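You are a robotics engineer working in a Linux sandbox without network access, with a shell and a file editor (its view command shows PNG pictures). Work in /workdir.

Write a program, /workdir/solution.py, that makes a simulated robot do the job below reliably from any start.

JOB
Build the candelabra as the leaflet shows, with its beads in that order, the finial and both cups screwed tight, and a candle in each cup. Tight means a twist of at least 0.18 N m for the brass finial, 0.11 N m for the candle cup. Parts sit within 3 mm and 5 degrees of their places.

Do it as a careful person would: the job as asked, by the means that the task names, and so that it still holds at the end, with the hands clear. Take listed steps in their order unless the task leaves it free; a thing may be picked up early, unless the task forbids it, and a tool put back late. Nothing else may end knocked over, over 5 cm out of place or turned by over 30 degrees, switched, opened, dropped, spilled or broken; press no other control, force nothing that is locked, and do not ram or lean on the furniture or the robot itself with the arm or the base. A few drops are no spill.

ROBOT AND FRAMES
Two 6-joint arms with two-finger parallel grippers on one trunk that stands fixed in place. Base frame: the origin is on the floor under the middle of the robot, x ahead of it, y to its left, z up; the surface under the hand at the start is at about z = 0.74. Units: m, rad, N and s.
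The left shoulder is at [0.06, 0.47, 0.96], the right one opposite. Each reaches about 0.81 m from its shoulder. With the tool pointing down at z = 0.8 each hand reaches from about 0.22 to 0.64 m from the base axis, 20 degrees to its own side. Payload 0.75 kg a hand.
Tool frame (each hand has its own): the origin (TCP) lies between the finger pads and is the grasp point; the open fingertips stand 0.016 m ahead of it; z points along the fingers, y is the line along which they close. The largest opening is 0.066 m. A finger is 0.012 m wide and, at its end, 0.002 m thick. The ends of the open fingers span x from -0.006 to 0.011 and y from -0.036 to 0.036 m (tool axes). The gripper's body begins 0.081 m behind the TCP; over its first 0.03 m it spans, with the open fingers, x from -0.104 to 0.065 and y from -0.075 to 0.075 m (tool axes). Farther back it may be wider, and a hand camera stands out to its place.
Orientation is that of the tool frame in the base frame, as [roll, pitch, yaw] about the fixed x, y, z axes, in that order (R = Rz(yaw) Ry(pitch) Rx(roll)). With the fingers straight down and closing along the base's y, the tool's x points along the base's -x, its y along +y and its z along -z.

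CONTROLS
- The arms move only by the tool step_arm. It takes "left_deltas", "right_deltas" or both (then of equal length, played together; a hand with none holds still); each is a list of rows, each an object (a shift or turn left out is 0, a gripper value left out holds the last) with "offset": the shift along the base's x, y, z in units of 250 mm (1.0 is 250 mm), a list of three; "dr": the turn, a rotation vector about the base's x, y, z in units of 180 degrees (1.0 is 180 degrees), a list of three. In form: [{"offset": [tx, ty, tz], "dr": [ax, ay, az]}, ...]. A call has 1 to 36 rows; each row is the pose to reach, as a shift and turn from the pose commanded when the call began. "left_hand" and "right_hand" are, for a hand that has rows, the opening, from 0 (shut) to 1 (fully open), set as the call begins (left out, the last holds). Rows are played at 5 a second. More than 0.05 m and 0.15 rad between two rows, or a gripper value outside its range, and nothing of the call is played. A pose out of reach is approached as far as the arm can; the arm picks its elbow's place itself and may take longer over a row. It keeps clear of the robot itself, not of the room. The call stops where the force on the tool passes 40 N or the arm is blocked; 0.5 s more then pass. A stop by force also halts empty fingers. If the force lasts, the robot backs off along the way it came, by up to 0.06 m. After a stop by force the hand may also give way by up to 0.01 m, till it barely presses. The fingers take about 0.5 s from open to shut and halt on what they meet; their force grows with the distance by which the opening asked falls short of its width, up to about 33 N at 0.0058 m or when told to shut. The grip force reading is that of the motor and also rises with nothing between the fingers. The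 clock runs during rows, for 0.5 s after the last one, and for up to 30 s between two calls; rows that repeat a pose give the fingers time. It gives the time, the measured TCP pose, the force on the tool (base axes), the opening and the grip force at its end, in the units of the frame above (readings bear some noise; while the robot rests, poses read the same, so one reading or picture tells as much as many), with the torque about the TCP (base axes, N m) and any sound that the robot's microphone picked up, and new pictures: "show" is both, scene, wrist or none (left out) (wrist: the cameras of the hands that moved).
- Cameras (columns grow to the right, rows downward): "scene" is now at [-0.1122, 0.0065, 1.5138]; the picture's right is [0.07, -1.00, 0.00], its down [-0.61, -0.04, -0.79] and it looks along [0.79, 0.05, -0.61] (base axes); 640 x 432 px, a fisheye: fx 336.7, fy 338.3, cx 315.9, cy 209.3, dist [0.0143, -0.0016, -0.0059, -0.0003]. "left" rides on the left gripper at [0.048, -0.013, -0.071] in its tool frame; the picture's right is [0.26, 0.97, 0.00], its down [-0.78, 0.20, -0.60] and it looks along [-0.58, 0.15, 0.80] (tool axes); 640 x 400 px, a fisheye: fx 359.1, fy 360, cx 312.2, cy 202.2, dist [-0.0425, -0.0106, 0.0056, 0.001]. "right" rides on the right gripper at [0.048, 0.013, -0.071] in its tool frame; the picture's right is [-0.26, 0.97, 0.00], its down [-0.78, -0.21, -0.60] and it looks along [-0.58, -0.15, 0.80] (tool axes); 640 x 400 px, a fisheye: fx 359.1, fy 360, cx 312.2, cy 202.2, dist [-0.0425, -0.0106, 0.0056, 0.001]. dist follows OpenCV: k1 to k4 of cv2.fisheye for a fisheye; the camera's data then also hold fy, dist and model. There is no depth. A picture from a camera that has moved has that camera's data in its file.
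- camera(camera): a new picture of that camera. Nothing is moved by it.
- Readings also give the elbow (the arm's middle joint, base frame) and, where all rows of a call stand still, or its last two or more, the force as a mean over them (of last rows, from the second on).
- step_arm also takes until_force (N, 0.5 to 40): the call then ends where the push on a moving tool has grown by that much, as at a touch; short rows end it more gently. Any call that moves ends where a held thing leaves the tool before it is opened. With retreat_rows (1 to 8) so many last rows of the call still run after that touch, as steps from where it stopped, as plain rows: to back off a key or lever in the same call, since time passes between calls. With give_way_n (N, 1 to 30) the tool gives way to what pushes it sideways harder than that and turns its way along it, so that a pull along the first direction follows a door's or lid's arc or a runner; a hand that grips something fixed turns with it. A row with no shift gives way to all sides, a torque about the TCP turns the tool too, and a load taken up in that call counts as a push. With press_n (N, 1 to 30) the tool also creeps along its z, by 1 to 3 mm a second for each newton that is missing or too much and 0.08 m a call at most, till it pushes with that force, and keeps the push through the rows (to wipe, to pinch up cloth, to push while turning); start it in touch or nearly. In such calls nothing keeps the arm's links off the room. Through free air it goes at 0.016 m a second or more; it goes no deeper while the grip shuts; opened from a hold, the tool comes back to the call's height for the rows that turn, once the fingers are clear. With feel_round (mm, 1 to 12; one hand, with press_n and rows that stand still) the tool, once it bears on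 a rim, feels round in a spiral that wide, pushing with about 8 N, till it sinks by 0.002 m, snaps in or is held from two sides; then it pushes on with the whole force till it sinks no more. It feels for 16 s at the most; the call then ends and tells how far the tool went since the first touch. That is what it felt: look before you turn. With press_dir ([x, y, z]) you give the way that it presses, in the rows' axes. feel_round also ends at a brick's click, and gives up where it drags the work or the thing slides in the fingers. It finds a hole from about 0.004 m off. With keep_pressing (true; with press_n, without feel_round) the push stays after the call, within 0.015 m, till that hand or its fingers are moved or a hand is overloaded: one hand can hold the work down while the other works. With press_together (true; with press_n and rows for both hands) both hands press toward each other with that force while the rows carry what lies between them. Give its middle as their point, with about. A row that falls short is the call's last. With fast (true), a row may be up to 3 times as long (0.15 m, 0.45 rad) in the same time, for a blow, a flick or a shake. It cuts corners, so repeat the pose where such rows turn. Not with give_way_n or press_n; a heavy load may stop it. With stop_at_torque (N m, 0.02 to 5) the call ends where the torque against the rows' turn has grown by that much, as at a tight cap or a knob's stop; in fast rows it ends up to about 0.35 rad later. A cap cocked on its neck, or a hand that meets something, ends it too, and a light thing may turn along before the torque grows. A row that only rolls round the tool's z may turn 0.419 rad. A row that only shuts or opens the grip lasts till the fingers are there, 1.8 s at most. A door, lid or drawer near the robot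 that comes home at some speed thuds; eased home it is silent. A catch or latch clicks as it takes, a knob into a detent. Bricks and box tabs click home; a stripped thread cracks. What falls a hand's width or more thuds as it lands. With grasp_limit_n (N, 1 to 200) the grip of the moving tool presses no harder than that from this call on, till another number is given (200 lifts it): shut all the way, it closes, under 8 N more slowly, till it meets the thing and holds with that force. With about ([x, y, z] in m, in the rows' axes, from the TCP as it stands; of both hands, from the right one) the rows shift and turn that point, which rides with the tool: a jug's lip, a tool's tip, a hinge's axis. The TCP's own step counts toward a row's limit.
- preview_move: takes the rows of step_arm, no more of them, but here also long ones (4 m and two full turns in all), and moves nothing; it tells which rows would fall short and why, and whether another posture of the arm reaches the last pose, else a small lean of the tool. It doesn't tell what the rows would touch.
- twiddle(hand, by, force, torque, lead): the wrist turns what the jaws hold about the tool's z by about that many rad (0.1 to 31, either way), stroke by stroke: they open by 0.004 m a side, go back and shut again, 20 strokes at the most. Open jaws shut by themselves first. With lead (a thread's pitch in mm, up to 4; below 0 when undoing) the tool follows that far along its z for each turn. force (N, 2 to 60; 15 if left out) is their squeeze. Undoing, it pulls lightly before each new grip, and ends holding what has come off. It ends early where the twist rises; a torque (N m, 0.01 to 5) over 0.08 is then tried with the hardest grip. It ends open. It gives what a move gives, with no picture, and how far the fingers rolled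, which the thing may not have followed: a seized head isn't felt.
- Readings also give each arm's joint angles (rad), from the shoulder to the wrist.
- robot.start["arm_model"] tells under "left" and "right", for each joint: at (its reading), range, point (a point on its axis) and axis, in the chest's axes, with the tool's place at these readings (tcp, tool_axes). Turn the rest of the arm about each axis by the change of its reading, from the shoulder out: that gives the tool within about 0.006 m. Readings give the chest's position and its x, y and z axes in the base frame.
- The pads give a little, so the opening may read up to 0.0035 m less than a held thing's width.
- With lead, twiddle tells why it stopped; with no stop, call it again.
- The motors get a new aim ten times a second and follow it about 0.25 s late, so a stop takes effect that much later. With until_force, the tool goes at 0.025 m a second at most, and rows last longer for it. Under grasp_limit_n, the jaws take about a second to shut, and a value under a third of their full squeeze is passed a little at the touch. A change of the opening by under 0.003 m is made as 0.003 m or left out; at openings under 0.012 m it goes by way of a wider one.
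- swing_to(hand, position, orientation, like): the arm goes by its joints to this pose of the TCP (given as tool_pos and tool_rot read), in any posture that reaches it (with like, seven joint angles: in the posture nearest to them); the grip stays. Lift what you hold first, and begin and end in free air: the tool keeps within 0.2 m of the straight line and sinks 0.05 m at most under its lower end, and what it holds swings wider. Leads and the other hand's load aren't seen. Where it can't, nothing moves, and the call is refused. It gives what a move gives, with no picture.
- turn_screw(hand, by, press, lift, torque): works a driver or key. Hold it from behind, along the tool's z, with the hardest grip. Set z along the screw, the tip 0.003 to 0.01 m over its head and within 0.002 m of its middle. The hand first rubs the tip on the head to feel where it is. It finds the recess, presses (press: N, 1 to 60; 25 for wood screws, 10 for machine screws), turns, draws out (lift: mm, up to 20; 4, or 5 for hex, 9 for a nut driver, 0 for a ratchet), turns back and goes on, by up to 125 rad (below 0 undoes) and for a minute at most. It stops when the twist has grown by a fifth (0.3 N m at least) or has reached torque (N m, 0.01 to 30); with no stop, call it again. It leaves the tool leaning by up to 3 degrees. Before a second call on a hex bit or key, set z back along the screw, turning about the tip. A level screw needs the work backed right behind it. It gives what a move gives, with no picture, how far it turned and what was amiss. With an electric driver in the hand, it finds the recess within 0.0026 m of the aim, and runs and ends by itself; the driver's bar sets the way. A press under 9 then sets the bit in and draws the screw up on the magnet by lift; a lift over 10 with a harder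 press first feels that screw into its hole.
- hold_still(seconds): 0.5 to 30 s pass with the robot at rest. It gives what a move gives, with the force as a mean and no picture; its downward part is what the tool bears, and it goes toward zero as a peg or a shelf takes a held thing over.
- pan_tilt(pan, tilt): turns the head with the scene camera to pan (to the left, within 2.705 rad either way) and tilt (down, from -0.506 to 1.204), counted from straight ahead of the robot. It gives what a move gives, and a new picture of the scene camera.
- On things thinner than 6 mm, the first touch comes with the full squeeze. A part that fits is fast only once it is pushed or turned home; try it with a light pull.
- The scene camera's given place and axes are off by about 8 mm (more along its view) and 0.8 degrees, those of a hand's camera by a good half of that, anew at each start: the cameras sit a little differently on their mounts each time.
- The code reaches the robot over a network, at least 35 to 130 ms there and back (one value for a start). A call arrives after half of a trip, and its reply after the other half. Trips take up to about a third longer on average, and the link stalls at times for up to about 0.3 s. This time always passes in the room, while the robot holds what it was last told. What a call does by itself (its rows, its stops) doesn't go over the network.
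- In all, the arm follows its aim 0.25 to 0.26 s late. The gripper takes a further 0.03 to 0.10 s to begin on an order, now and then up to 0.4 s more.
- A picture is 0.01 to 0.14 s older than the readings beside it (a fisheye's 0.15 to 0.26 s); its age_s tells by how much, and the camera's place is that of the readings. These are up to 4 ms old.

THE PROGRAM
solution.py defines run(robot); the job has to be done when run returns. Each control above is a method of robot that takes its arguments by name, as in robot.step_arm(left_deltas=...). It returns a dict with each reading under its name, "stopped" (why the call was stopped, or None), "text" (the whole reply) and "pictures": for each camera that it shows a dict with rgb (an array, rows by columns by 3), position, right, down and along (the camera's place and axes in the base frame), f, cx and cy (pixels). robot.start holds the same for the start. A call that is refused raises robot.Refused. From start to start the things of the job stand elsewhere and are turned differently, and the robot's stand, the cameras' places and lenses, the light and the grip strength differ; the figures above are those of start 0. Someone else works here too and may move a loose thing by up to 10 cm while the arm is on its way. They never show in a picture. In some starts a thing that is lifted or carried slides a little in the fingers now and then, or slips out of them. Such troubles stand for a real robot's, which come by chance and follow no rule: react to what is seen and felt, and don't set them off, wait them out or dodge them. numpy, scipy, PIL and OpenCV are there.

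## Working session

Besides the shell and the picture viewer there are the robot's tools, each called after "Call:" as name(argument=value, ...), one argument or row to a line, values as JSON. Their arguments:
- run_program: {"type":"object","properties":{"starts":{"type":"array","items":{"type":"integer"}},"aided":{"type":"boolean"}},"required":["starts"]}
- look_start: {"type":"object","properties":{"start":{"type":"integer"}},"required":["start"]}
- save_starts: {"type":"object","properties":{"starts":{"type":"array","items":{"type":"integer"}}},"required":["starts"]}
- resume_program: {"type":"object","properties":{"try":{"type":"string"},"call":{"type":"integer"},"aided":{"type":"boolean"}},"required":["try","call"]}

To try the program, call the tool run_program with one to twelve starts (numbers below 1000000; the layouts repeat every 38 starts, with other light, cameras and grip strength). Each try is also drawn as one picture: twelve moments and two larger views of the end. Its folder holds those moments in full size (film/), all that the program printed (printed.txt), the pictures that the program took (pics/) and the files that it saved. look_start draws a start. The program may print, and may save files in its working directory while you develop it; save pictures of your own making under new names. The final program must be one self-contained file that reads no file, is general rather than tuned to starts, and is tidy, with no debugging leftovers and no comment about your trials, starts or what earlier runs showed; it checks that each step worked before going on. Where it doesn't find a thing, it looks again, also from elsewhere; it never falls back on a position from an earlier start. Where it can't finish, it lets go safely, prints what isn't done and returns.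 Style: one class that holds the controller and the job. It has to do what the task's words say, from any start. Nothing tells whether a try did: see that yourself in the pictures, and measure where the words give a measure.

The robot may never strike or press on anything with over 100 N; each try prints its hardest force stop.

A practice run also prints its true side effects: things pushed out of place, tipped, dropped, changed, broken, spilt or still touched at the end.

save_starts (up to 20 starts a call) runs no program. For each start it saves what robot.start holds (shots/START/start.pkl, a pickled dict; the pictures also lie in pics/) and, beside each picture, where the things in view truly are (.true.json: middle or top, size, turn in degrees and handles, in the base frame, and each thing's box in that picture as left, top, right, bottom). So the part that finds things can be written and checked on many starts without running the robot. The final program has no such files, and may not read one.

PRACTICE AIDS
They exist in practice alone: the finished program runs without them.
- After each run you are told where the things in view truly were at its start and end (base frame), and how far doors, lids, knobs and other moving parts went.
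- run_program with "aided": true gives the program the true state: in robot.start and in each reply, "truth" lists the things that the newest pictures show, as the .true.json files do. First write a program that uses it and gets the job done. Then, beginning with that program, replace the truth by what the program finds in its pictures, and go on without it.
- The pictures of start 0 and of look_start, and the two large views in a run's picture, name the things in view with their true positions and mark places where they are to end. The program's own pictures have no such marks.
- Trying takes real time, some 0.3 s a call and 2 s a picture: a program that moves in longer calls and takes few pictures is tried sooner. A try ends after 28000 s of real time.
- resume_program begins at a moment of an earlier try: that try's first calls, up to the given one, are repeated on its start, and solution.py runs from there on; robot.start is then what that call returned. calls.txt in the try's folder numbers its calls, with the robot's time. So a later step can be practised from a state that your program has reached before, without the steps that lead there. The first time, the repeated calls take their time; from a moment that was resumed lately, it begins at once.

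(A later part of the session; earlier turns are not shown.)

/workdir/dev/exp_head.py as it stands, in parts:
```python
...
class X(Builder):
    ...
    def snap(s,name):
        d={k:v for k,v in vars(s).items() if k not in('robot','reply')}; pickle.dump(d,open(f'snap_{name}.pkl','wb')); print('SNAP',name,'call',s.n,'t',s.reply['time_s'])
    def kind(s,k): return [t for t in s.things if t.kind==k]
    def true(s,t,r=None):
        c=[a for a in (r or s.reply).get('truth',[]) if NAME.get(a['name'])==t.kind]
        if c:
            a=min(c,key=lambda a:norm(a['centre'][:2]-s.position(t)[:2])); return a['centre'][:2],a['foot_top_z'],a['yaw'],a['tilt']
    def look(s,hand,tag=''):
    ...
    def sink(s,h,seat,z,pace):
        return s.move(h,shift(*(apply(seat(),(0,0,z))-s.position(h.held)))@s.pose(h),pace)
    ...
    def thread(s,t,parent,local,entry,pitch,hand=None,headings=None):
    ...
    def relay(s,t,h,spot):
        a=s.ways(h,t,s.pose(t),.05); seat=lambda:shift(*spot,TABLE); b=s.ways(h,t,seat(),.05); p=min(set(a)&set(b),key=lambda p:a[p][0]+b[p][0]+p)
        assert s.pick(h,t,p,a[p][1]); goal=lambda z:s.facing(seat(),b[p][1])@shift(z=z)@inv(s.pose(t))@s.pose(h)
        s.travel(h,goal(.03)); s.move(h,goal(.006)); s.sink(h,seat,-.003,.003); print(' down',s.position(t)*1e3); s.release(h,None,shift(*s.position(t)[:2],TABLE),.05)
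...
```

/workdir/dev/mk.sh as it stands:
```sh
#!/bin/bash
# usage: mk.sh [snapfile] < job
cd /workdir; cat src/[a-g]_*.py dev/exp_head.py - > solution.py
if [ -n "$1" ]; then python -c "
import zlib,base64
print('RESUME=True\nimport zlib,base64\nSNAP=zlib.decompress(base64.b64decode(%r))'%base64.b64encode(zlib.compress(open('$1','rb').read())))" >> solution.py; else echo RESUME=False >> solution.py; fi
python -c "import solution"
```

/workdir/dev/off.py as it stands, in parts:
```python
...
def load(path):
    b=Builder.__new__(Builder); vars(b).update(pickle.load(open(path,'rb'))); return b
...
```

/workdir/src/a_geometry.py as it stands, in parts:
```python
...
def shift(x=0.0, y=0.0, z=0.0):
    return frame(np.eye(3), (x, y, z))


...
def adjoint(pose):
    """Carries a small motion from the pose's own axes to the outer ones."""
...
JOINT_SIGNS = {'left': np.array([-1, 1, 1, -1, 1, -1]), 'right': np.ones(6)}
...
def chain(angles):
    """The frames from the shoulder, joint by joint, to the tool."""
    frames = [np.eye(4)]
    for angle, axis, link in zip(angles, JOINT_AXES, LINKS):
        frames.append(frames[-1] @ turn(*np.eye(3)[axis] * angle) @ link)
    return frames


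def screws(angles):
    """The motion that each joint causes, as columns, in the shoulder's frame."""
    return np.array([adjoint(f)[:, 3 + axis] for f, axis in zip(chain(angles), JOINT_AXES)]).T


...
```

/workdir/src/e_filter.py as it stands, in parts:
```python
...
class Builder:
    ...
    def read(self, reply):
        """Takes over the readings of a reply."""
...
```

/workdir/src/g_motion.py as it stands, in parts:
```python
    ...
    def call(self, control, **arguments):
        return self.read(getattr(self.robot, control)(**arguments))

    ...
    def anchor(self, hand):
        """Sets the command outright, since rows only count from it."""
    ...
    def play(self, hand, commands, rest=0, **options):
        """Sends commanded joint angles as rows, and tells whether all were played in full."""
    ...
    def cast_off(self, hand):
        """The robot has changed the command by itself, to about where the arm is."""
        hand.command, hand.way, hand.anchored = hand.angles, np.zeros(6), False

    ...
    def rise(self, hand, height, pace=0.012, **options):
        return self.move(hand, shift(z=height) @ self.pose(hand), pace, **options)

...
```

View /workdir/view/a.png

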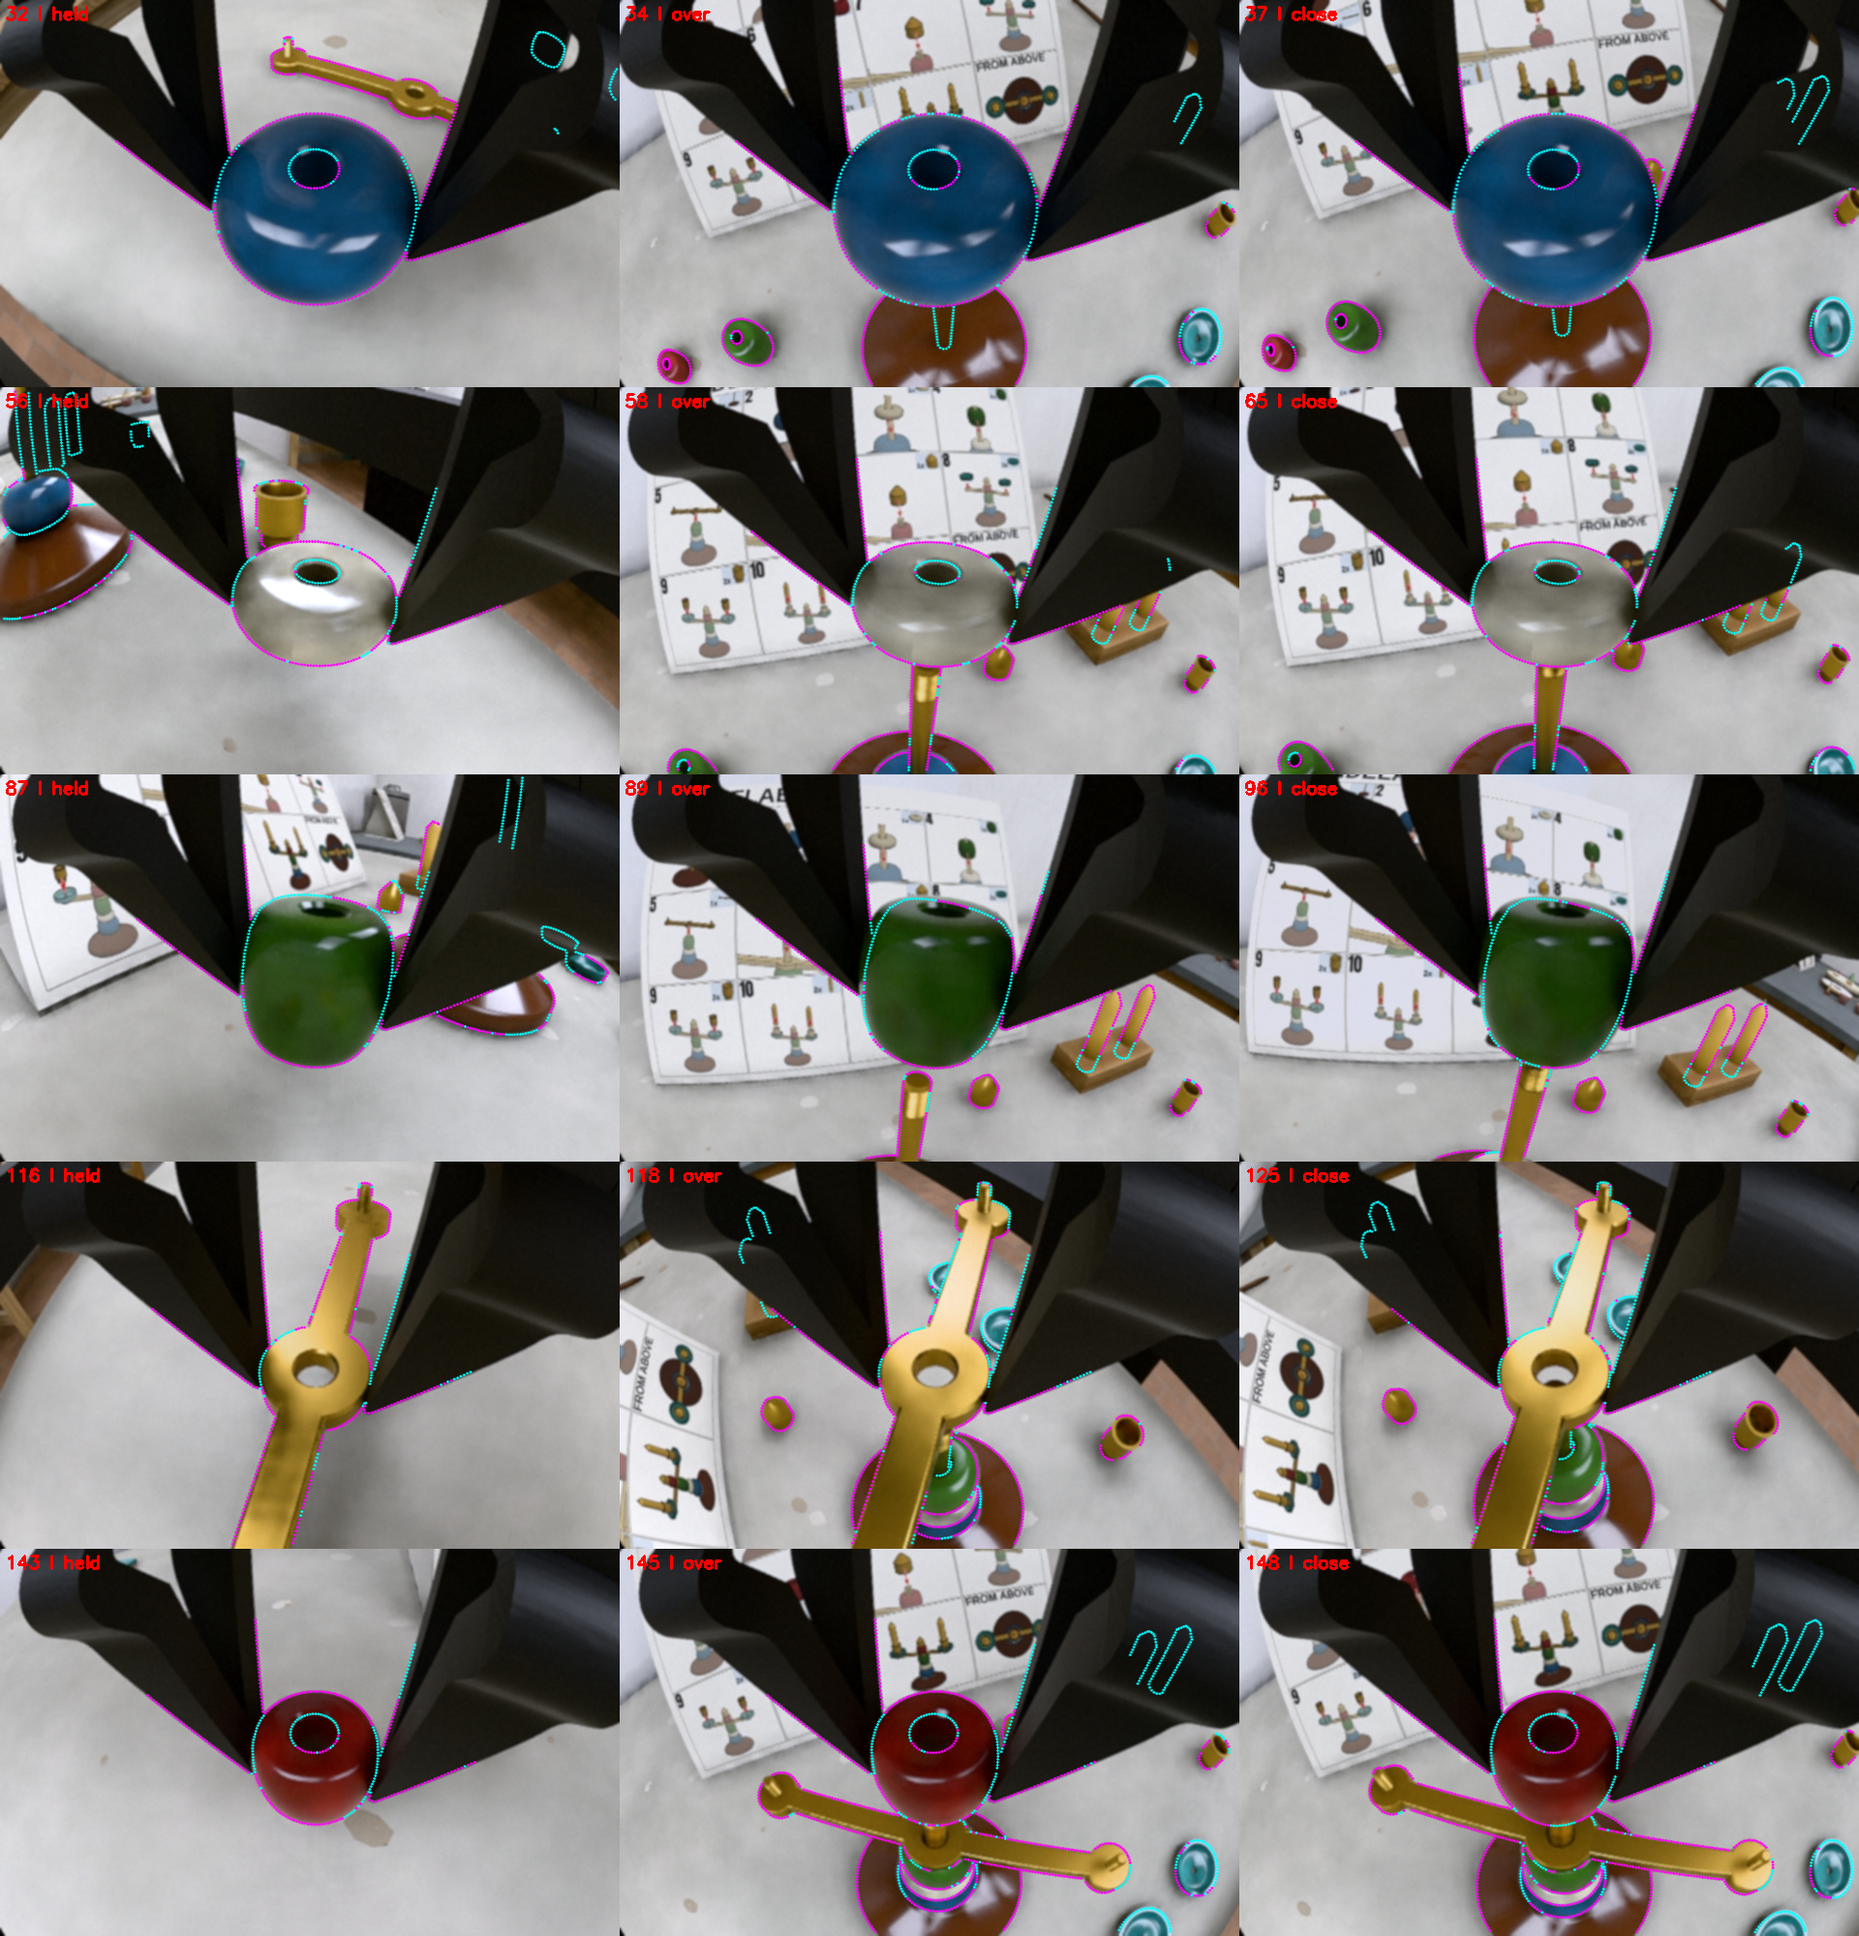

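```bash
cd /workdir; dev/mk.sh runs/009_start13/snap_red.pkl <<'E'
def job(s,robot):
    foot=s.things[0]; t=s.kind('finial')[0]; arm=s.kind('arm')[0]
    s.relay(t,s.hands[1],(.25,.05))
    h,seat,hb,goal,rel=s.thread(t,foot,shift(z=.144),.013,0); s.snap('over')
    def st(tag):
        r=s.reply; s.look(h,tag); print(tag,rel(),r[h.name+'_wrist_force'],r[h.name+'_torque'],h.gap,round(h.angles[5],2),r['time_s'],s.true(t),s.true(foot),s.true(arm))
    s.sink(h,seat,.007,.002); st('touch'); s.snap('touch')
    for k in range(4):
        s.call('twiddle',hand=h.name,by=6.28,lead=1.5,force=15); s.cast_off(h); st('tw')
E
```

```text
(no output)
```

Call:
resume_program(
  try="009_start13",
  call=157,
  aided=true,
)

```text
start 13: the program ran to its end; ended at 330 s after 57 calls; force stops 0; side effects: none; picture: runs/010_start13/film.png
truly, at the start (base frame, m): candelabra foot middle [0.421, 0.073, 0.818], turned -54.0 degrees; blue clay bead middle [0.259, 0.467, 0.755], turned -84.0 degrees; cream clay bead middle [0.311, 0.224, 0.748], turned -178.0 degrees; green clay bead middle [0.494, 0.215, 0.759], turned -60.0 degrees; candelabra arm middle [0.378, 0.439, 0.75], turned -101.0 degrees; red clay bead middle [0.505, 0.315, 0.752], turned -90.0 degrees; drip dish middle [0.273, -0.118, 0.746], turned 121.0 degrees; beeswax candle middle [0.462, -0.193, 0.795], turned -104.0 degrees; drip dish middle [0.272, -0.028, 0.746], turned 177.0 degrees; beeswax candle middle [0.445, -0.261, 0.795], turned -104.0 degrees; brass finial middle [0.497, -0.064, 0.756], turned 116.0 degrees; candle cup middle [0.272, 0.12, 0.757], turned -49.0 degrees; candle cup middle [0.336, -0.24, 0.757], turned -8.0 degrees; candle block middle [0.454, -0.227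, 0.753], turned -104.0 degrees; arm rest middle [0.404, 0.318, 0.747], turned -92.0 degrees; leaflet middle [0.678, 0.01, 0.873], turned -102.0 degrees
truly, at the end (base frame, m): candelabra foot middle [0.421, 0.073, 0.818], turned -54.0 degrees; blue clay bead middle [0.421, 0.074, 0.783], turned -130.0 degrees; cream clay bead middle [0.421, 0.074, 0.806], turned -91.0 degrees; green clay bead middle [0.421, 0.073, 0.833], turned -22.0 degrees; candelabra arm middle [0.421, 0.074, 0.862], turned 42.0 degrees; red clay bead middle [0.421, 0.074, 0.872], turned -122.0 degrees; drip dish middle [0.273, -0.118, 0.746], turned 121.0 degrees; beeswax candle middle [0.462, -0.193, 0.795], turned -104.0 degrees; drip dish middle [0.272, -0.028, 0.746], turned 177.0 degrees; beeswax candle middle [0.445, -0.261, 0.795], turned -104.0 degrees; brass finial middle [0.418, -0.097, 0.753], turned 16.0 degrees; candle cup middle [0.272, 0.12, 0.757], turned -49.0 degrees; candle cup middle [0.336, -0.24, 0.757], turned -8.0 degrees; leaflet middle [0.678, 0.01, 0.873], turned -102.0 degrees; arm rest middle [0.404, 0.318, 0.747], turned -92.0 degrees; candle block middle [0.454, -0.227, 0.753], turned -104.0 degrees
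pick finial right 0.2 miss [ 1.7 -0.1  1.6  4.8 11.7 -4.9] gap 0.025 found 0.87 hold [  0.5  -0.4  -0.6  -1.5 -23.    0. ] sd [ 0.5  0.3  0.6 17.4 21.9  0. ] ([0.497, -0.064], [0.772, 0.803], 116.0, 0)
  # 174 ["right hand out of reach, approached as far as the arm can: row 4 (row 4: the arm would meet the robot's body; short by 0.004 m and 0.0 rad)"]
 down [252.3  53.5 744.8]
 after finial 0.9143101137280445 [-0.5 -0.5 -0.   0.  -0.   0. ] ([0.252, 0.052], [0.74, 0.771], 144.0, 0) foot ([0.421, 0.073], [0.74, 0.897], -54.0, 0)
pick finial left 0.0 miss [ 0.5  0.4  2.7  4.1  1.5 -3.6] gap 0.025 found 0.76 hold [  0.5   0.4  -0.1   9.1 -12.3   0. ] sd [ 0.4  0.3  0.6 17.1 18.9  0. ] ([0.252, 0.05], [0.774, 0.805], 144.0, 0)
 over [-2.  -0.7 15.4 -0.8  8.2] [ 0.5 -1.  16.6 -9.6 -6.8] [ 0.5  0.5 16.7 -9.4 -6.1] [  1.    0.2  15.1  -6.5 -10. ] ([0.422, 0.074], [0.9, 0.932], 162.0, 2)
SNAP over call 204 t 297.0
touch [  3.    1.3  13.9  -6.  -22.7] [6.5, -5.5, 0.9] [0.1, 0.17, 0.01] 0.025 -0.01 298.6 ([0.424, 0.072], [0.897, 0.929], 162.0, 1) ([0.421, 0.073], [0.74, 0.897], -54.0, 0) ([0.421, 0.074], [0.852, 0.873], 43.0, 0)
SNAP touch call 206 t 299.4
  # 207 ['heard: thud', 'fingers rolled: 2.618', 'strokes: 2', 'stopped: the grip shut on nothing']
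held lost None
tw [  0.1  -2.9  12.8 -23.6 -54.9] [-3.2, 3.6, -1.7] [-0.16, -0.09, 0.02] 0.0 2.39 319.5 ([0.418, -0.097], [0.736, 0.77], 16.0, 90) ([0.421, 0.073], [0.74, 0.897], -54.0, 0) ([0.421, 0.074], [0.852, 0.873], 42.0, 0)
  # 209 ['fingers rolled: 0.0', 'strokes: 0', 'stopped: the jaws are shut, and hold nothing']
held lost None
tw [  0.4  -2.9  13.2 -22.7 -55. ] [-3.0, 3.1, -1.5] [-0.11, -0.09, 0.0] 0.0 2.39 322.6 ([0.418, -0.097], [0.736, 0.77], 16.0, 90) ([0.421, 0.073], [0.74, 0.897], -54.0, 0) ([0.421, 0.074], [0.852, 0.873], 42.0, 0)
  # 211 ['fingers rolled: 0.0', 'strokes: 0', 'stopped: the jaws are shut, and hold nothing']
held lost None
tw [  0.5  -2.9  13.4 -22.2 -54.9] [-2.5, 2.1, -1.0] [-0.1, -0.06, -0.03] 0.0 2.39 325.6 ([0.418, -0.097], [0.736, 0.77], 16.0, 90) ([0.421, 0.073], [0.74, 0.897], -54.0, 0) ([0.421, 0.074], [0.852, 0.873], 42.0, 0)
  # 213 ['fingers rolled: 0.0', 'strokes: 0', 'stopped: the jaws are shut, and hold nothing']
held lost None
tw [  0.5  -2.8  13.7 -22.4 -54.7] [-1.1, 1.6, -0.5] [-0.06, -0.03, -0.01] 0.0 2.39 328.7 ([0.418, -0.097], [0.736, 0.77], 16.0, 90) ([0.421, 0.073], [0.74, 0.897], -54.0, 0) ([0.421, 0.074], [0.852, 0.873], 42.0, 0)
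```

```bash
cd /workdir; cat > dev/jt.py <<'E'
exec(open('/workdir/dev/off.py').read())
np.set_printoptions(precision=0,formatter={'float':lambda x:'%4.0f'%x})
L=pickle.load(open(glob.glob(f'/workdir/runs/{sys.argv[1]}*/log.pkl')[0],'rb')); a,b=map(int,sys.argv[2:4])
for p,r in zip(L,L[1:]):
    if a<=r['n']<=b and r['call'][0]=='step_arm':
        k=r['call'][1]; h='left' if 'left_deltas' in k else 'right'; q=lambda r:np.delete(r[h+'_joint angles'],2)*JOINT_SIGNS[h]
        row=k[h+'_deltas'][-1]; m=(q(p)+q(r))/2; J=adjoint(shift(*-chain(m)[-1][:3,3]))@screws(m); d=np.linalg.solve(J,np.r_[np.array(row['offset'])*.25,np.array(row['dr'])*np.pi])
        print(r['n'],len(k[h+'_deltas']),'dcmd',d*1e3,'dq',(q(r)-q(p))*1e3,'dp %.1f %.1f %.1f'%tuple((np.array(r[h+'_tool_pos'])-p[h+'_tool_pos'])*1e3),r[h+'_wrist_force'])
E
python dev/jt.py 010 193 206; python dev/jt.py 009 58 71;  python dev/jt.py 009 118 131
```

```text
193 1 dcmd [  -0   -0    0    0   -0    0] dq [   0    2   -4    0    2    0] dp 0.4 -0.2 0.0 [-5.0, 4.3, -0.6]
194 3 dcmd [  -7   20   44   -5  -32    4] dq [  -5   22   28   -5  -26    5] dp -4.1 -1.7 -19.8 [2.0, -1.1, 0.5]
195 1 dcmd [   9  -54   14    6  -14   -4] dq [   2   -1   11    0  -11    0] dp 1.1 1.1 -2.4 [9.5, -9.9, -0.9]
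196 1 dcmd [  -0    1    8    3   -9   -0] dq [   3   -2    2    0   -3    0] dp 1.1 0.5 0.2 [8.1, -8.2, -0.3]
197 1 dcmd [  -0    0    1  -14   -8    1] dq [   0    0    1   -2   -2    0] dp -0.1 -0.4 0.0 [4.4, -4.1, -1.8]
198 1 dcmd [  -0    0    1   -2   -7    0] dq [   0   -2    0   -7   -9    0] dp 0.1 -1.7 -0.2 [4.1, -4.4, -1.8]
199 1 dcmd [   0    0    0    8    8   -0] dq [   0    0    0    0    0    0] dp 0.2 0.2 0.1 [6.0, -6.6, -1.4]
200 1 dcmd [   0    0   -0   -0    0   -0] dq [   0    0    0    0    0    0] dp 0.0 0.1 0.2 [4.6, -6.0, -2.0]
201 1 dcmd [   0    0    0  -13    2    1] dq [   0   -1    6   -1    0    0] dp -1.2 0.5 -0.6 [4.4, -4.2, -2.0]
202 1 dcmd [  -0    0    5   12  -14   -1] dq [   0    0    0    7    0    0] dp 1.3 0.6 0.2 [3.5, -2.8, -1.4]
203 1 dcmd [   0   -0   -0   -6   -4    0] dq [   0    0    0   -7  -10    0] dp 0.3 -2.3 0.1 [6.9, -7.2, -0.3]
204 1 dcmd [   0    0    0    6   10   -0] dq [   0    0    1    5    0    0] dp 0.8 0.9 -0.1 [6.9, -8.5, -1.1]
205 5 dcmd [  -0    1   29   -0  -38    0] dq [   0   -2    9    2  -18    0] dp 1.0 -1.1 -2.2 [6.5, -5.5, 0.9]
206 1 dcmd [  -0   -0    0    0   -0   -0] dq [   0    0    0    0    0    0] dp -0.1 0.0 -0.1 [5.2, -5.5, 0.5]
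58 1 dcmd [   0    0   -0   -0    0    0] dq [   0    0    3    0   -5    0] dp -0.1 0.1 -1.3 [1.9, 0.3, 1.7]
59 2 dcmd [  -3   16    9   16  -23  -14] dq [  -2   18    2   16   -9  -15] dp 1.8 0.7 -9.2 [-0.8, 1.1, 1.6]
60 2 dcmd [  -0    5   16    1  -32   -0] dq [   0    5   12    4  -31   -4] dp 1.6 -1.5 -4.7 [1.7, -0.1, 2.1]
61 1 dcmd [   0    0   -0  -10   13    0] dq [   0    2    4  -11    1    2] dp -2.2 -0.6 -2.4 [-0.3, 1.0, -0.1]
62 1 dcmd [  -0   -0    0    6  -12   -0] dq [  -2    1    0    7    0   -5] dp 0.2 0.4 -0.4 [-2.0, 2.6, 0.8]
63 1 dcmd [  -0   -0   -0    6   -4   -0] dq [   0    2    0    2   -3    0] dp 0.7 -0.4 -0.9 [-2.7, 2.6, -0.1]
64 1 dcmd [  -0   -0   -0    4   -2   -0] dq [   0    0   -2    7    0   -2] dp 1.2 0.4 0.0 [-3.8, 4.7, -0.2]
65 1 dcmd [  -0   -0    0    0   -0   -0] dq [   0    0    0    0   -2    0] dp 0.2 -0.3 0.1 [-2.2, 3.2, 0.7]
66 1 dcmd [   0    0   -0  -11   14    0] dq [   0    2    0   -4    4    0] dp -1.1 0.5 -0.4 [-1.6, 1.9, -1.5]
67 1 dcmd [  -0   -0    0    1   -6   -0] dq [   0    0    0   -3    0    0] dp -0.5 -0.2 -0.3 [0.7, -0.8, 0.6]
68 1 dcmd [  -0   -0    0    7   -2   -0] dq [   0    0    0    3    0    3] dp 0.4 0.3 0.0 [-3.2, 2.5, -0.7]
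69 1 dcmd [  -0   -0    0    0   -2   -0] dq [   0    0    0    2   -4    0] dp 0.6 -0.4 0.1 [0.3, -0.5, 1.4]
70 7 dcmd [  -0   16   24    1  -38   -2] dq [   0    7   18    4  -38   -3] dp 0.9 -1.4 -7.8 [1.1, -1.4, 2.3]
71 19 dcmd [  -0  139  105   12 -243  -16] dq [   4  138  108    5 -250  -11] dp -1.3 1.4 -92.7 [2.7, -3.6, 3.0]
118 1 dcmd [  -0    0   -0    0    0    0] dq [   0    0    5    0   -3    0] dp -0.4 0.4 -1.6 [1.1, -1.1, 0.9]
119 2 dcmd [   6  -64   88   11  -85   -1] dq [   2  -26   98   10  -86    3] dp -0.2 4.4 -15.3 [8.0, -9.8, -1.2]
120 1 dcmd [  -0   -9   14   -7  -20   -8] dq [   0  -11   17   -5  -21   -1] dp -0.1 -0.4 0.5 [8.9, -9.9, -1.7]
121 1 dcmd [  -0   -0   -0   -1   -3    0] dq [   1   -1    4    0   -5    0] dp 0.9 0.0 0.2 [8.4, -9.4, -1.5]
122 1 dcmd [   0   -0   -0   -3   -2    0] dq [   0   -2    3    0   -4   -4] dp 0.4 0.2 0.1 [8.0, -9.2, -1.0]
123 1 dcmd [   0   -0   -0   -3   -1    0] dq [   0   -2    2   -7   -3    0] dp -1.1 -0.9 -0.7 [9.5, -10.6, -1.9]
124 1 dcmd [  -0   -0   -0    9    0   -1] dq [   2    0    0    4    0    0] dp 0.4 0.4 0.4 [7.9, -9.9, -1.5]
125 1 dcmd [  -0   -0    0    0   -0    0] dq [   0   -2    2    0    0    0] dp 0.0 0.4 0.2 [7.9, -9.0, -2.4]
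126 1 dcmd [   0   -0   -0   -9   -1    1] dq [   0    0    0    0    0    0] dp 0.1 0.0 0.3 [-0.8, -0.1, -4.6]
127 1 dcmd [   0   -0   -0   -5   -2    0] dq [   0    0    0   -7    0    0] dp -1.0 -1.2 0.3 [2.5, -4.1, -3.0]
128 1 dcmd [  -0   -0   -0    9   -2   -1] dq [   0    0   -4    3    0    0] dp 1.2 0.3 0.9 [3.2, -3.5, -3.9]
129 1 dcmd [   0    0    0   -6   11    0] dq [   0   -1    2    0   -2    0] dp -0.2 0.3 -0.2 [8.9, -9.5, -2.4]
130 10 dcmd [   0   61   37   -0  -60   -0] dq [   0   17   35   -2  -47    0] dp 0.0 -0.6 -19.2 [-0.8, 1.6, 0.2]
131 8 dcmd [   1   33   65    0  -95    5] dq [   0   21   75    2 -105    2] dp 0.1 0.4 -32.9 [2.9, -2.2, 9.9]
```

```bash
cd /workdir; dev/mk.sh runs/010_start13/snap_over.pkl <<'E'
def job(s,robot):
    np.set_printoptions(formatter={'float':lambda x:'%.0f'%x})
    h=s.hands[0]; s.rise(h,.03); s.anchor(h); c0=h.command.copy(); q0=h.angles.copy(); e=np.array([1,0,0,1,1,0])*1e-3
    def rep(name,R): print(name); print((np.array(R)-q0).T[[0,3,4]]*1e3)
    R=[]
    for k in list(range(0,22,1))+list(range(22,-10,-1)): s.play(h,[c0+e*k]); R.append(h.angles)
    rep('stair',R); R=[]
    for k in range(16): s.play(h,[c0+e*(k-25),c0+e*(k-25),c0+e*k]); R.append(h.angles)
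    rep('runup',R); R=[]
    for k in range(16): s.play(h,[c0+e*(k+a) for a in (-20,-20,15,15,-11,-11,8,8,-6,-6,4,4,0)]); R.append(h.angles)
    rep('dither',R); R=[]
    for k in range(16): s.play(h,[c0+e*(k+a) for a in (-24,20,-17,14,-11,8,-6,4,0)]); R.append(h.angles)
    rep('fast dither',R); R=[]; s.play(h,[c0]); q0=h.angles.copy()
    for k in range(0,45,3): s.play(h,[c0+np.eye(6)[1]*k*1e-3]); R.append(h.angles)
    print((np.array(R)-q0).T*1e3)
E
```

```text
(no output)
```

Call:
resume_program(
  try="010_start13",
  call=204,
)

```text
start 13: the program ran to its end; ended at 466 s after 120 calls; force stops 0; side effects: candle finial is still touched; picture: runs/011_start13/film.png
truly, at the start (base frame, m): candelabra foot middle [0.421, 0.073, 0.818], turned -54.0 degrees; blue clay bead middle [0.259, 0.467, 0.755], turned -84.0 degrees; cream clay bead middle [0.311, 0.224, 0.748], turned -178.0 degrees; green clay bead middle [0.494, 0.215, 0.759], turned -60.0 degrees; candelabra arm middle [0.378, 0.439, 0.75], turned -101.0 degrees; red clay bead middle [0.505, 0.315, 0.752], turned -90.0 degrees; drip dish middle [0.273, -0.118, 0.746], turned 121.0 degrees; beeswax candle middle [0.462, -0.193, 0.795], turned -104.0 degrees; drip dish middle [0.272, -0.028, 0.746], turned 177.0 degrees; beeswax candle middle [0.445, -0.261, 0.795], turned -104.0 degrees; brass finial middle [0.497, -0.064, 0.756], turned 116.0 degrees; candle cup middle [0.272, 0.12, 0.757], turned -49.0 degrees; candle cup middle [0.336, -0.24, 0.757], turned -8.0 degrees; candle block middle [0.454, -0.227, 0.753], turned -104.0 degrees; arm rest middle [0.404, 0.318, 0.747], turned -92.0 degrees; leaflet middle [0.678, 0.01, 0.873], turned -102.0 degrees
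truly, at the end (base frame, m): candelabra foot middle [0.421, 0.073, 0.818], turned -54.0 degrees; blue clay bead middle [0.421, 0.074, 0.783], turned -130.0 degrees; cream clay bead middle [0.421, 0.074, 0.806], turned -91.0 degrees; green clay bead middle [0.421, 0.073, 0.833], turned -22.0 degrees; candelabra arm middle [0.421, 0.074, 0.862], turned 43.0 degrees; red clay bead middle [0.421, 0.074, 0.872], turned -119.0 degrees; drip dish middle [0.273, -0.118, 0.746], turned 121.0 degrees; beeswax candle middle [0.462, -0.193, 0.795], turned -104.0 degrees; drip dish middle [0.272, -0.028, 0.746], turned 177.0 degrees; beeswax candle middle [0.445, -0.261, 0.795], turned -104.0 degrees; brass finial middle [0.423, 0.074, 0.93], turned 163.0 degrees; candle cup middle [0.272, 0.12, 0.757], turned -49.0 degrees; candle cup middle [0.336, -0.24, 0.757], turned -8.0 degrees; leaflet middle [0.678, 0.01, 0.873], turned -102.0 degrees; arm rest middle [0.404, 0.318, 0.747], turned -92.0 degrees; candle block middle [0.454, -0.227, 0.753], turned -104.0 degrees
stair
[[0 0 0 0 4 6 6 6 7 9 9 9 11 11 11 14 14 16 18 18 20 21 21 21 21 21 21 21 20 18 16 16 16 16 14 13 13 11 11 9 6 4 2 0 0 0 -1 -3 -3 -3 -3 -5 -7 -7]
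 [0 0 0 7 3 3 3 3 3 3 8 8 8 15 15 15 15 15 15 15 15 15 21 21 21 21 21 19 19 19 19 15 12 12 12 12 8 8 5 5 5 5 5 5 1 1 1 0 0 -4 -4 -4 -6 -6]
 [-4 -4 -4 5 5 5 16 16 16 16 16 16 10 10 10 23 24 24 24 24 21 21 23 23 26 26 26 26 26 26 26 26 21 21 23 24 23 23 23 23 19 10 10 10 10 14 14 16 14 16 2 2 0 0]]
runup
[[-5 0 2 0 0 2 4 2 6 6 9 11 11 11 13 18]
 [-2 -4 -2 0 1 0 1 7 5 12 8 8 10 8 7 12]
 [10 16 12 16 9 14 -5 -5 9 7 -5 10 16 5 10 2]]
dither
[[0 4 4 6 4 9 11 11 14 13 13 11 18 16 16 20]
 [0 1 3 3 5 7 3 8 7 8 12 12 14 15 15 17]
 [-4 2 0 -5 2 10 9 5 3 14 14 3 9 17 12 14]]
fast dither
[[2 6 4 4 7 9 13 11 11 13 14 16 16 18 16 18]
 [0 -2 1 3 5 5 5 7 8 7 12 8 10 14 15 15]
 [2 5 -7 -2 7 16 14 -2 9 10 3 9 12 10 9 0]]
[[0 -2 -2 -4 -4 -4 -4 -4 -4 -4 -4 -4 -4 -4 -2]
 [-2 -2 0 0 0 0 0 8 8 8 10 19 27 29 29]
 [2 2 -7 -7 -24 -24 -24 -30 -28 -23 -23 -24 -31 -33 -26]
 [-1 -1 -1 -1 0 0 0 0 0 0 -1 -5 -5 -5 -5]
 [-2 -2 4 4 14 14 14 16 14 9 7 12 16 16 9]
 [0 0 0 -2 -2 -2 -2 -2 -2 -2 -2 -2 -2 -2 -2]]
```

```bash
cd /workdir; python dev/jt.py 011 207 232; python dev/jt.py 011 309 324; tail -3 runs/011_start13/calls.txt
```

```text
207 1 dcmd [   0   -0    0   -0   -0   -0] dq [   0    0    4    0   -4    0] dp 0.0 -0.1 -0.9 [6.0, -6.4, 1.2]
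208 1 dcmd [   1   -0    0    1    1   -0] dq [   0    0   -2    0    0    0] dp 0.1 -0.1 0.0 [-0.4, 0.7, -2.1]
209 1 dcmd [   1   -0    0    1    1   -0] dq [   0    0    0    0    0    2] dp 0.2 0.3 0.1 [2.7, -3.6, 0.0]
210 1 dcmd [   1   -0    0    1    1   -0] dq [   0    2  -11    7    9    0] dp 0.9 0.9 2.8 [-7.0, 6.1, -4.1]
211 1 dcmd [   1   -0    0    1    1   -0] dq [   4   -2    2   -4    0    1] dp 1.1 1.0 0.2 [2.7, -3.5, -0.1]
212 1 dcmd [   1   -0    0    1    1   -0] dq [   2    0    0    0    0    2] dp 0.3 0.2 -0.1 [1.7, -1.6, -0.5]
213 1 dcmd [   1   -0    0    1    1   -0] dq [   0    2   -5    0   11   -3] dp -0.7 0.8 1.0 [-6.0, 5.6, -3.9]
214 1 dcmd [   1   -0    0    1    1   -0] dq [   0    0    0    0    0    0] dp 0.4 0.4 0.2 [-2.5, 2.6, -2.9]
215 1 dcmd [   1   -0    0    1    1   -0] dq [   1    0    0    0    0    0] dp 0.6 0.6 -0.1 [-3.3, 2.6, -2.2]
216 1 dcmd [   1   -0    0    1    1   -0] dq [   2    0    0    0    0    0] dp 0.8 0.8 0.3 [-1.0, 0.3, -1.3]
217 1 dcmd [   1   -0    0    1    1   -0] dq [   0    0    0    5    0    0] dp 0.8 0.5 -0.1 [0.4, -1.2, -0.9]
218 1 dcmd [   1   -0    0    1    1   -0] dq [   0   -2    2    0    0    0] dp 0.0 0.1 -0.2 [3.9, -6.4, 2.1]
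219 1 dcmd [   1   -0    0    1    1   -0] dq [   2    0    8    0   -6    1] dp -0.5 1.3 -2.4 [5.7, -6.5, 0.6]
220 1 dcmd [   1   -0    0    1    1   -0] dq [   0    0    0    7    0    0] dp 1.0 1.0 -0.2 [-1.3, 0.1, -2.0]
221 1 dcmd [   1   -0    0    1    1   -0] dq [   0    0    0    0    0    0] dp 0.1 0.1 0.1 [-0.2, 0.7, -2.0]
222 1 dcmd [   1   -0    0    1    1   -0] dq [   3    2   -7    0   13    0] dp 0.5 1.8 1.8 [-6.6, 7.1, -3.8]
223 1 dcmd [   1   -0    0    1    1   -0] dq [   0    0   -1    0    1    0] dp 0.1 0.0 0.4 [-5.5, 6.7, -3.5]
224 1 dcmd [   1   -0    0    1    1   -0] dq [   2    0    0    0    0    0] dp 0.7 0.6 0.4 [-3.6, 4.9, -3.0]
225 1 dcmd [   1   -0    0    1    1   -0] dq [   2   -2    0    0    0    0] dp 0.9 0.9 -0.3 [2.3, -2.5, 0.5]
226 1 dcmd [   1   -0    0    1    1   -0] dq [   0    0    0    0    0    0] dp 0.0 0.1 -0.1 [2.9, -2.5, -0.1]
227 1 dcmd [   1   -0    0    1    1   -0] dq [   2    0    7    0   -3    0] dp -0.4 1.0 -1.6 [4.4, -5.6, 1.5]
228 1 dcmd [   1   -0    0    1    1   -0] dq [   1    0    1    0    0    2] dp 0.9 1.0 -0.4 [5.2, -6.7, 0.7]
229 1 dcmd [   1   -0    0    1    1   -0] dq [   0    0    0    6    2    0] dp 1.0 0.8 0.3 [-0.6, 0.7, -2.6]
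230 1 dcmd [  -1    0   -0   -1   -1    0] dq [   0    0   -1    0    0    0] dp 0.0 0.1 0.1 [-0.6, 1.0, -1.4]
231 1 dcmd [  -1    0   -0   -1   -1    0] dq [   0    0    0    0    3    0] dp -0.3 0.2 0.4 [-5.6, 5.9, -4.8]
232 1 dcmd [  -1   -0   -0   -1   -1    0] dq [   0    0   -2    0    0    0] dp 0.2 -0.4 0.3 [-6.0, 5.9, -5.0]
309 1 dcmd [ -15   -0   -0  -15  -15    1] dq [ -12    0    7  -14  -16    0] dp -5.7 -7.9 -1.8 [8.0, -7.6, 0.8]
310 1 dcmd [   0   -0    0   -0   -0   -0] dq [   0   -2    2   -1   -2    0] dp -0.1 -0.2 -0.4 [8.5, -7.4, 0.6]
311 1 dcmd [  -0    3   -1    0    0   -0] dq [  -2    0    0    0    0    0] dp -0.1 -0.1 0.1 [1.3, -0.8, -1.1]
312 1 dcmd [  -0    3   -1    0    0   -0] dq [   0    2   -9    0    6    0] dp -0.4 -1.1 2.3 [-5.2, 5.3, -3.9]
313 1 dcmd [  -0    3   -0    0    0   -0] dq [  -2    0    0    0    0   -2] dp 0.0 -0.2 0.2 [-5.2, 6.4, -3.1]
314 1 dcmd [  -0    3   -0    0    0    0] dq [   0    0  -17    1   10    0] dp 0.8 -0.9 4.4 [-6.2, 9.4, -2.9]
315 1 dcmd [  -0    3   -0    0    0   -0] dq [   0    0    0    0    0    0] dp 0.0 0.0 0.1 [1.9, -1.7, -0.1]
316 1 dcmd [  -0    3   -0    0    0   -0] dq [   0    0    0    0    0    0] dp 0.1 -0.1 -0.1 [-5.0, 4.9, -1.7]
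317 1 dcmd [  -0    3   -0    0    0   -0] dq [   0    8   -6    0    2    0] dp 0.4 -0.5 -2.9 [-8.0, 8.0, -3.5]
318 1 dcmd [  -0    3   -0    0    0   -0] dq [   0    0    2    0   -2    0] dp 0.2 -0.2 -0.3 [1.7, -2.6, 2.2]
319 1 dcmd [  -0    3   -0    0    0   -0] dq [   0    0    5    0   -5    0] dp -0.1 0.4 -1.7 [1.1, -1.1, 1.3]
320 1 dcmd [  -0    3   -0    0    0   -0] dq [   0    2    0   -1   -2    0] dp -0.2 -0.3 -1.6 [-5.8, 5.7, -0.4]
321 1 dcmd [  -0    3   -0    0    0   -0] dq [   0    9   -1   -4    5    0] dp -0.6 0.1 -3.2 [-6.5, 7.6, -2.0]
322 1 dcmd [  -0    3   -0    0    0   -0] dq [   0    8   -7    0    4    0] dp 0.1 -0.4 -3.0 [-8.0, 9.4, -3.3]
323 1 dcmd [  -0    3   -0    0    0   -0] dq [   0    2   -2    0    0    0] dp 0.2 0.1 -0.5 [-7.0, 7.4, -3.3]
324 1 dcmd [  -0    3   -0    0    0   -0] dq [   2    0    7    0   -7    0] dp 0.0 0.0 -2.0 [2.6, -2.5, 2.7]
322 463.9 s step_arm
323 464.7 s step_arm
324 465.5 s step_arm
```

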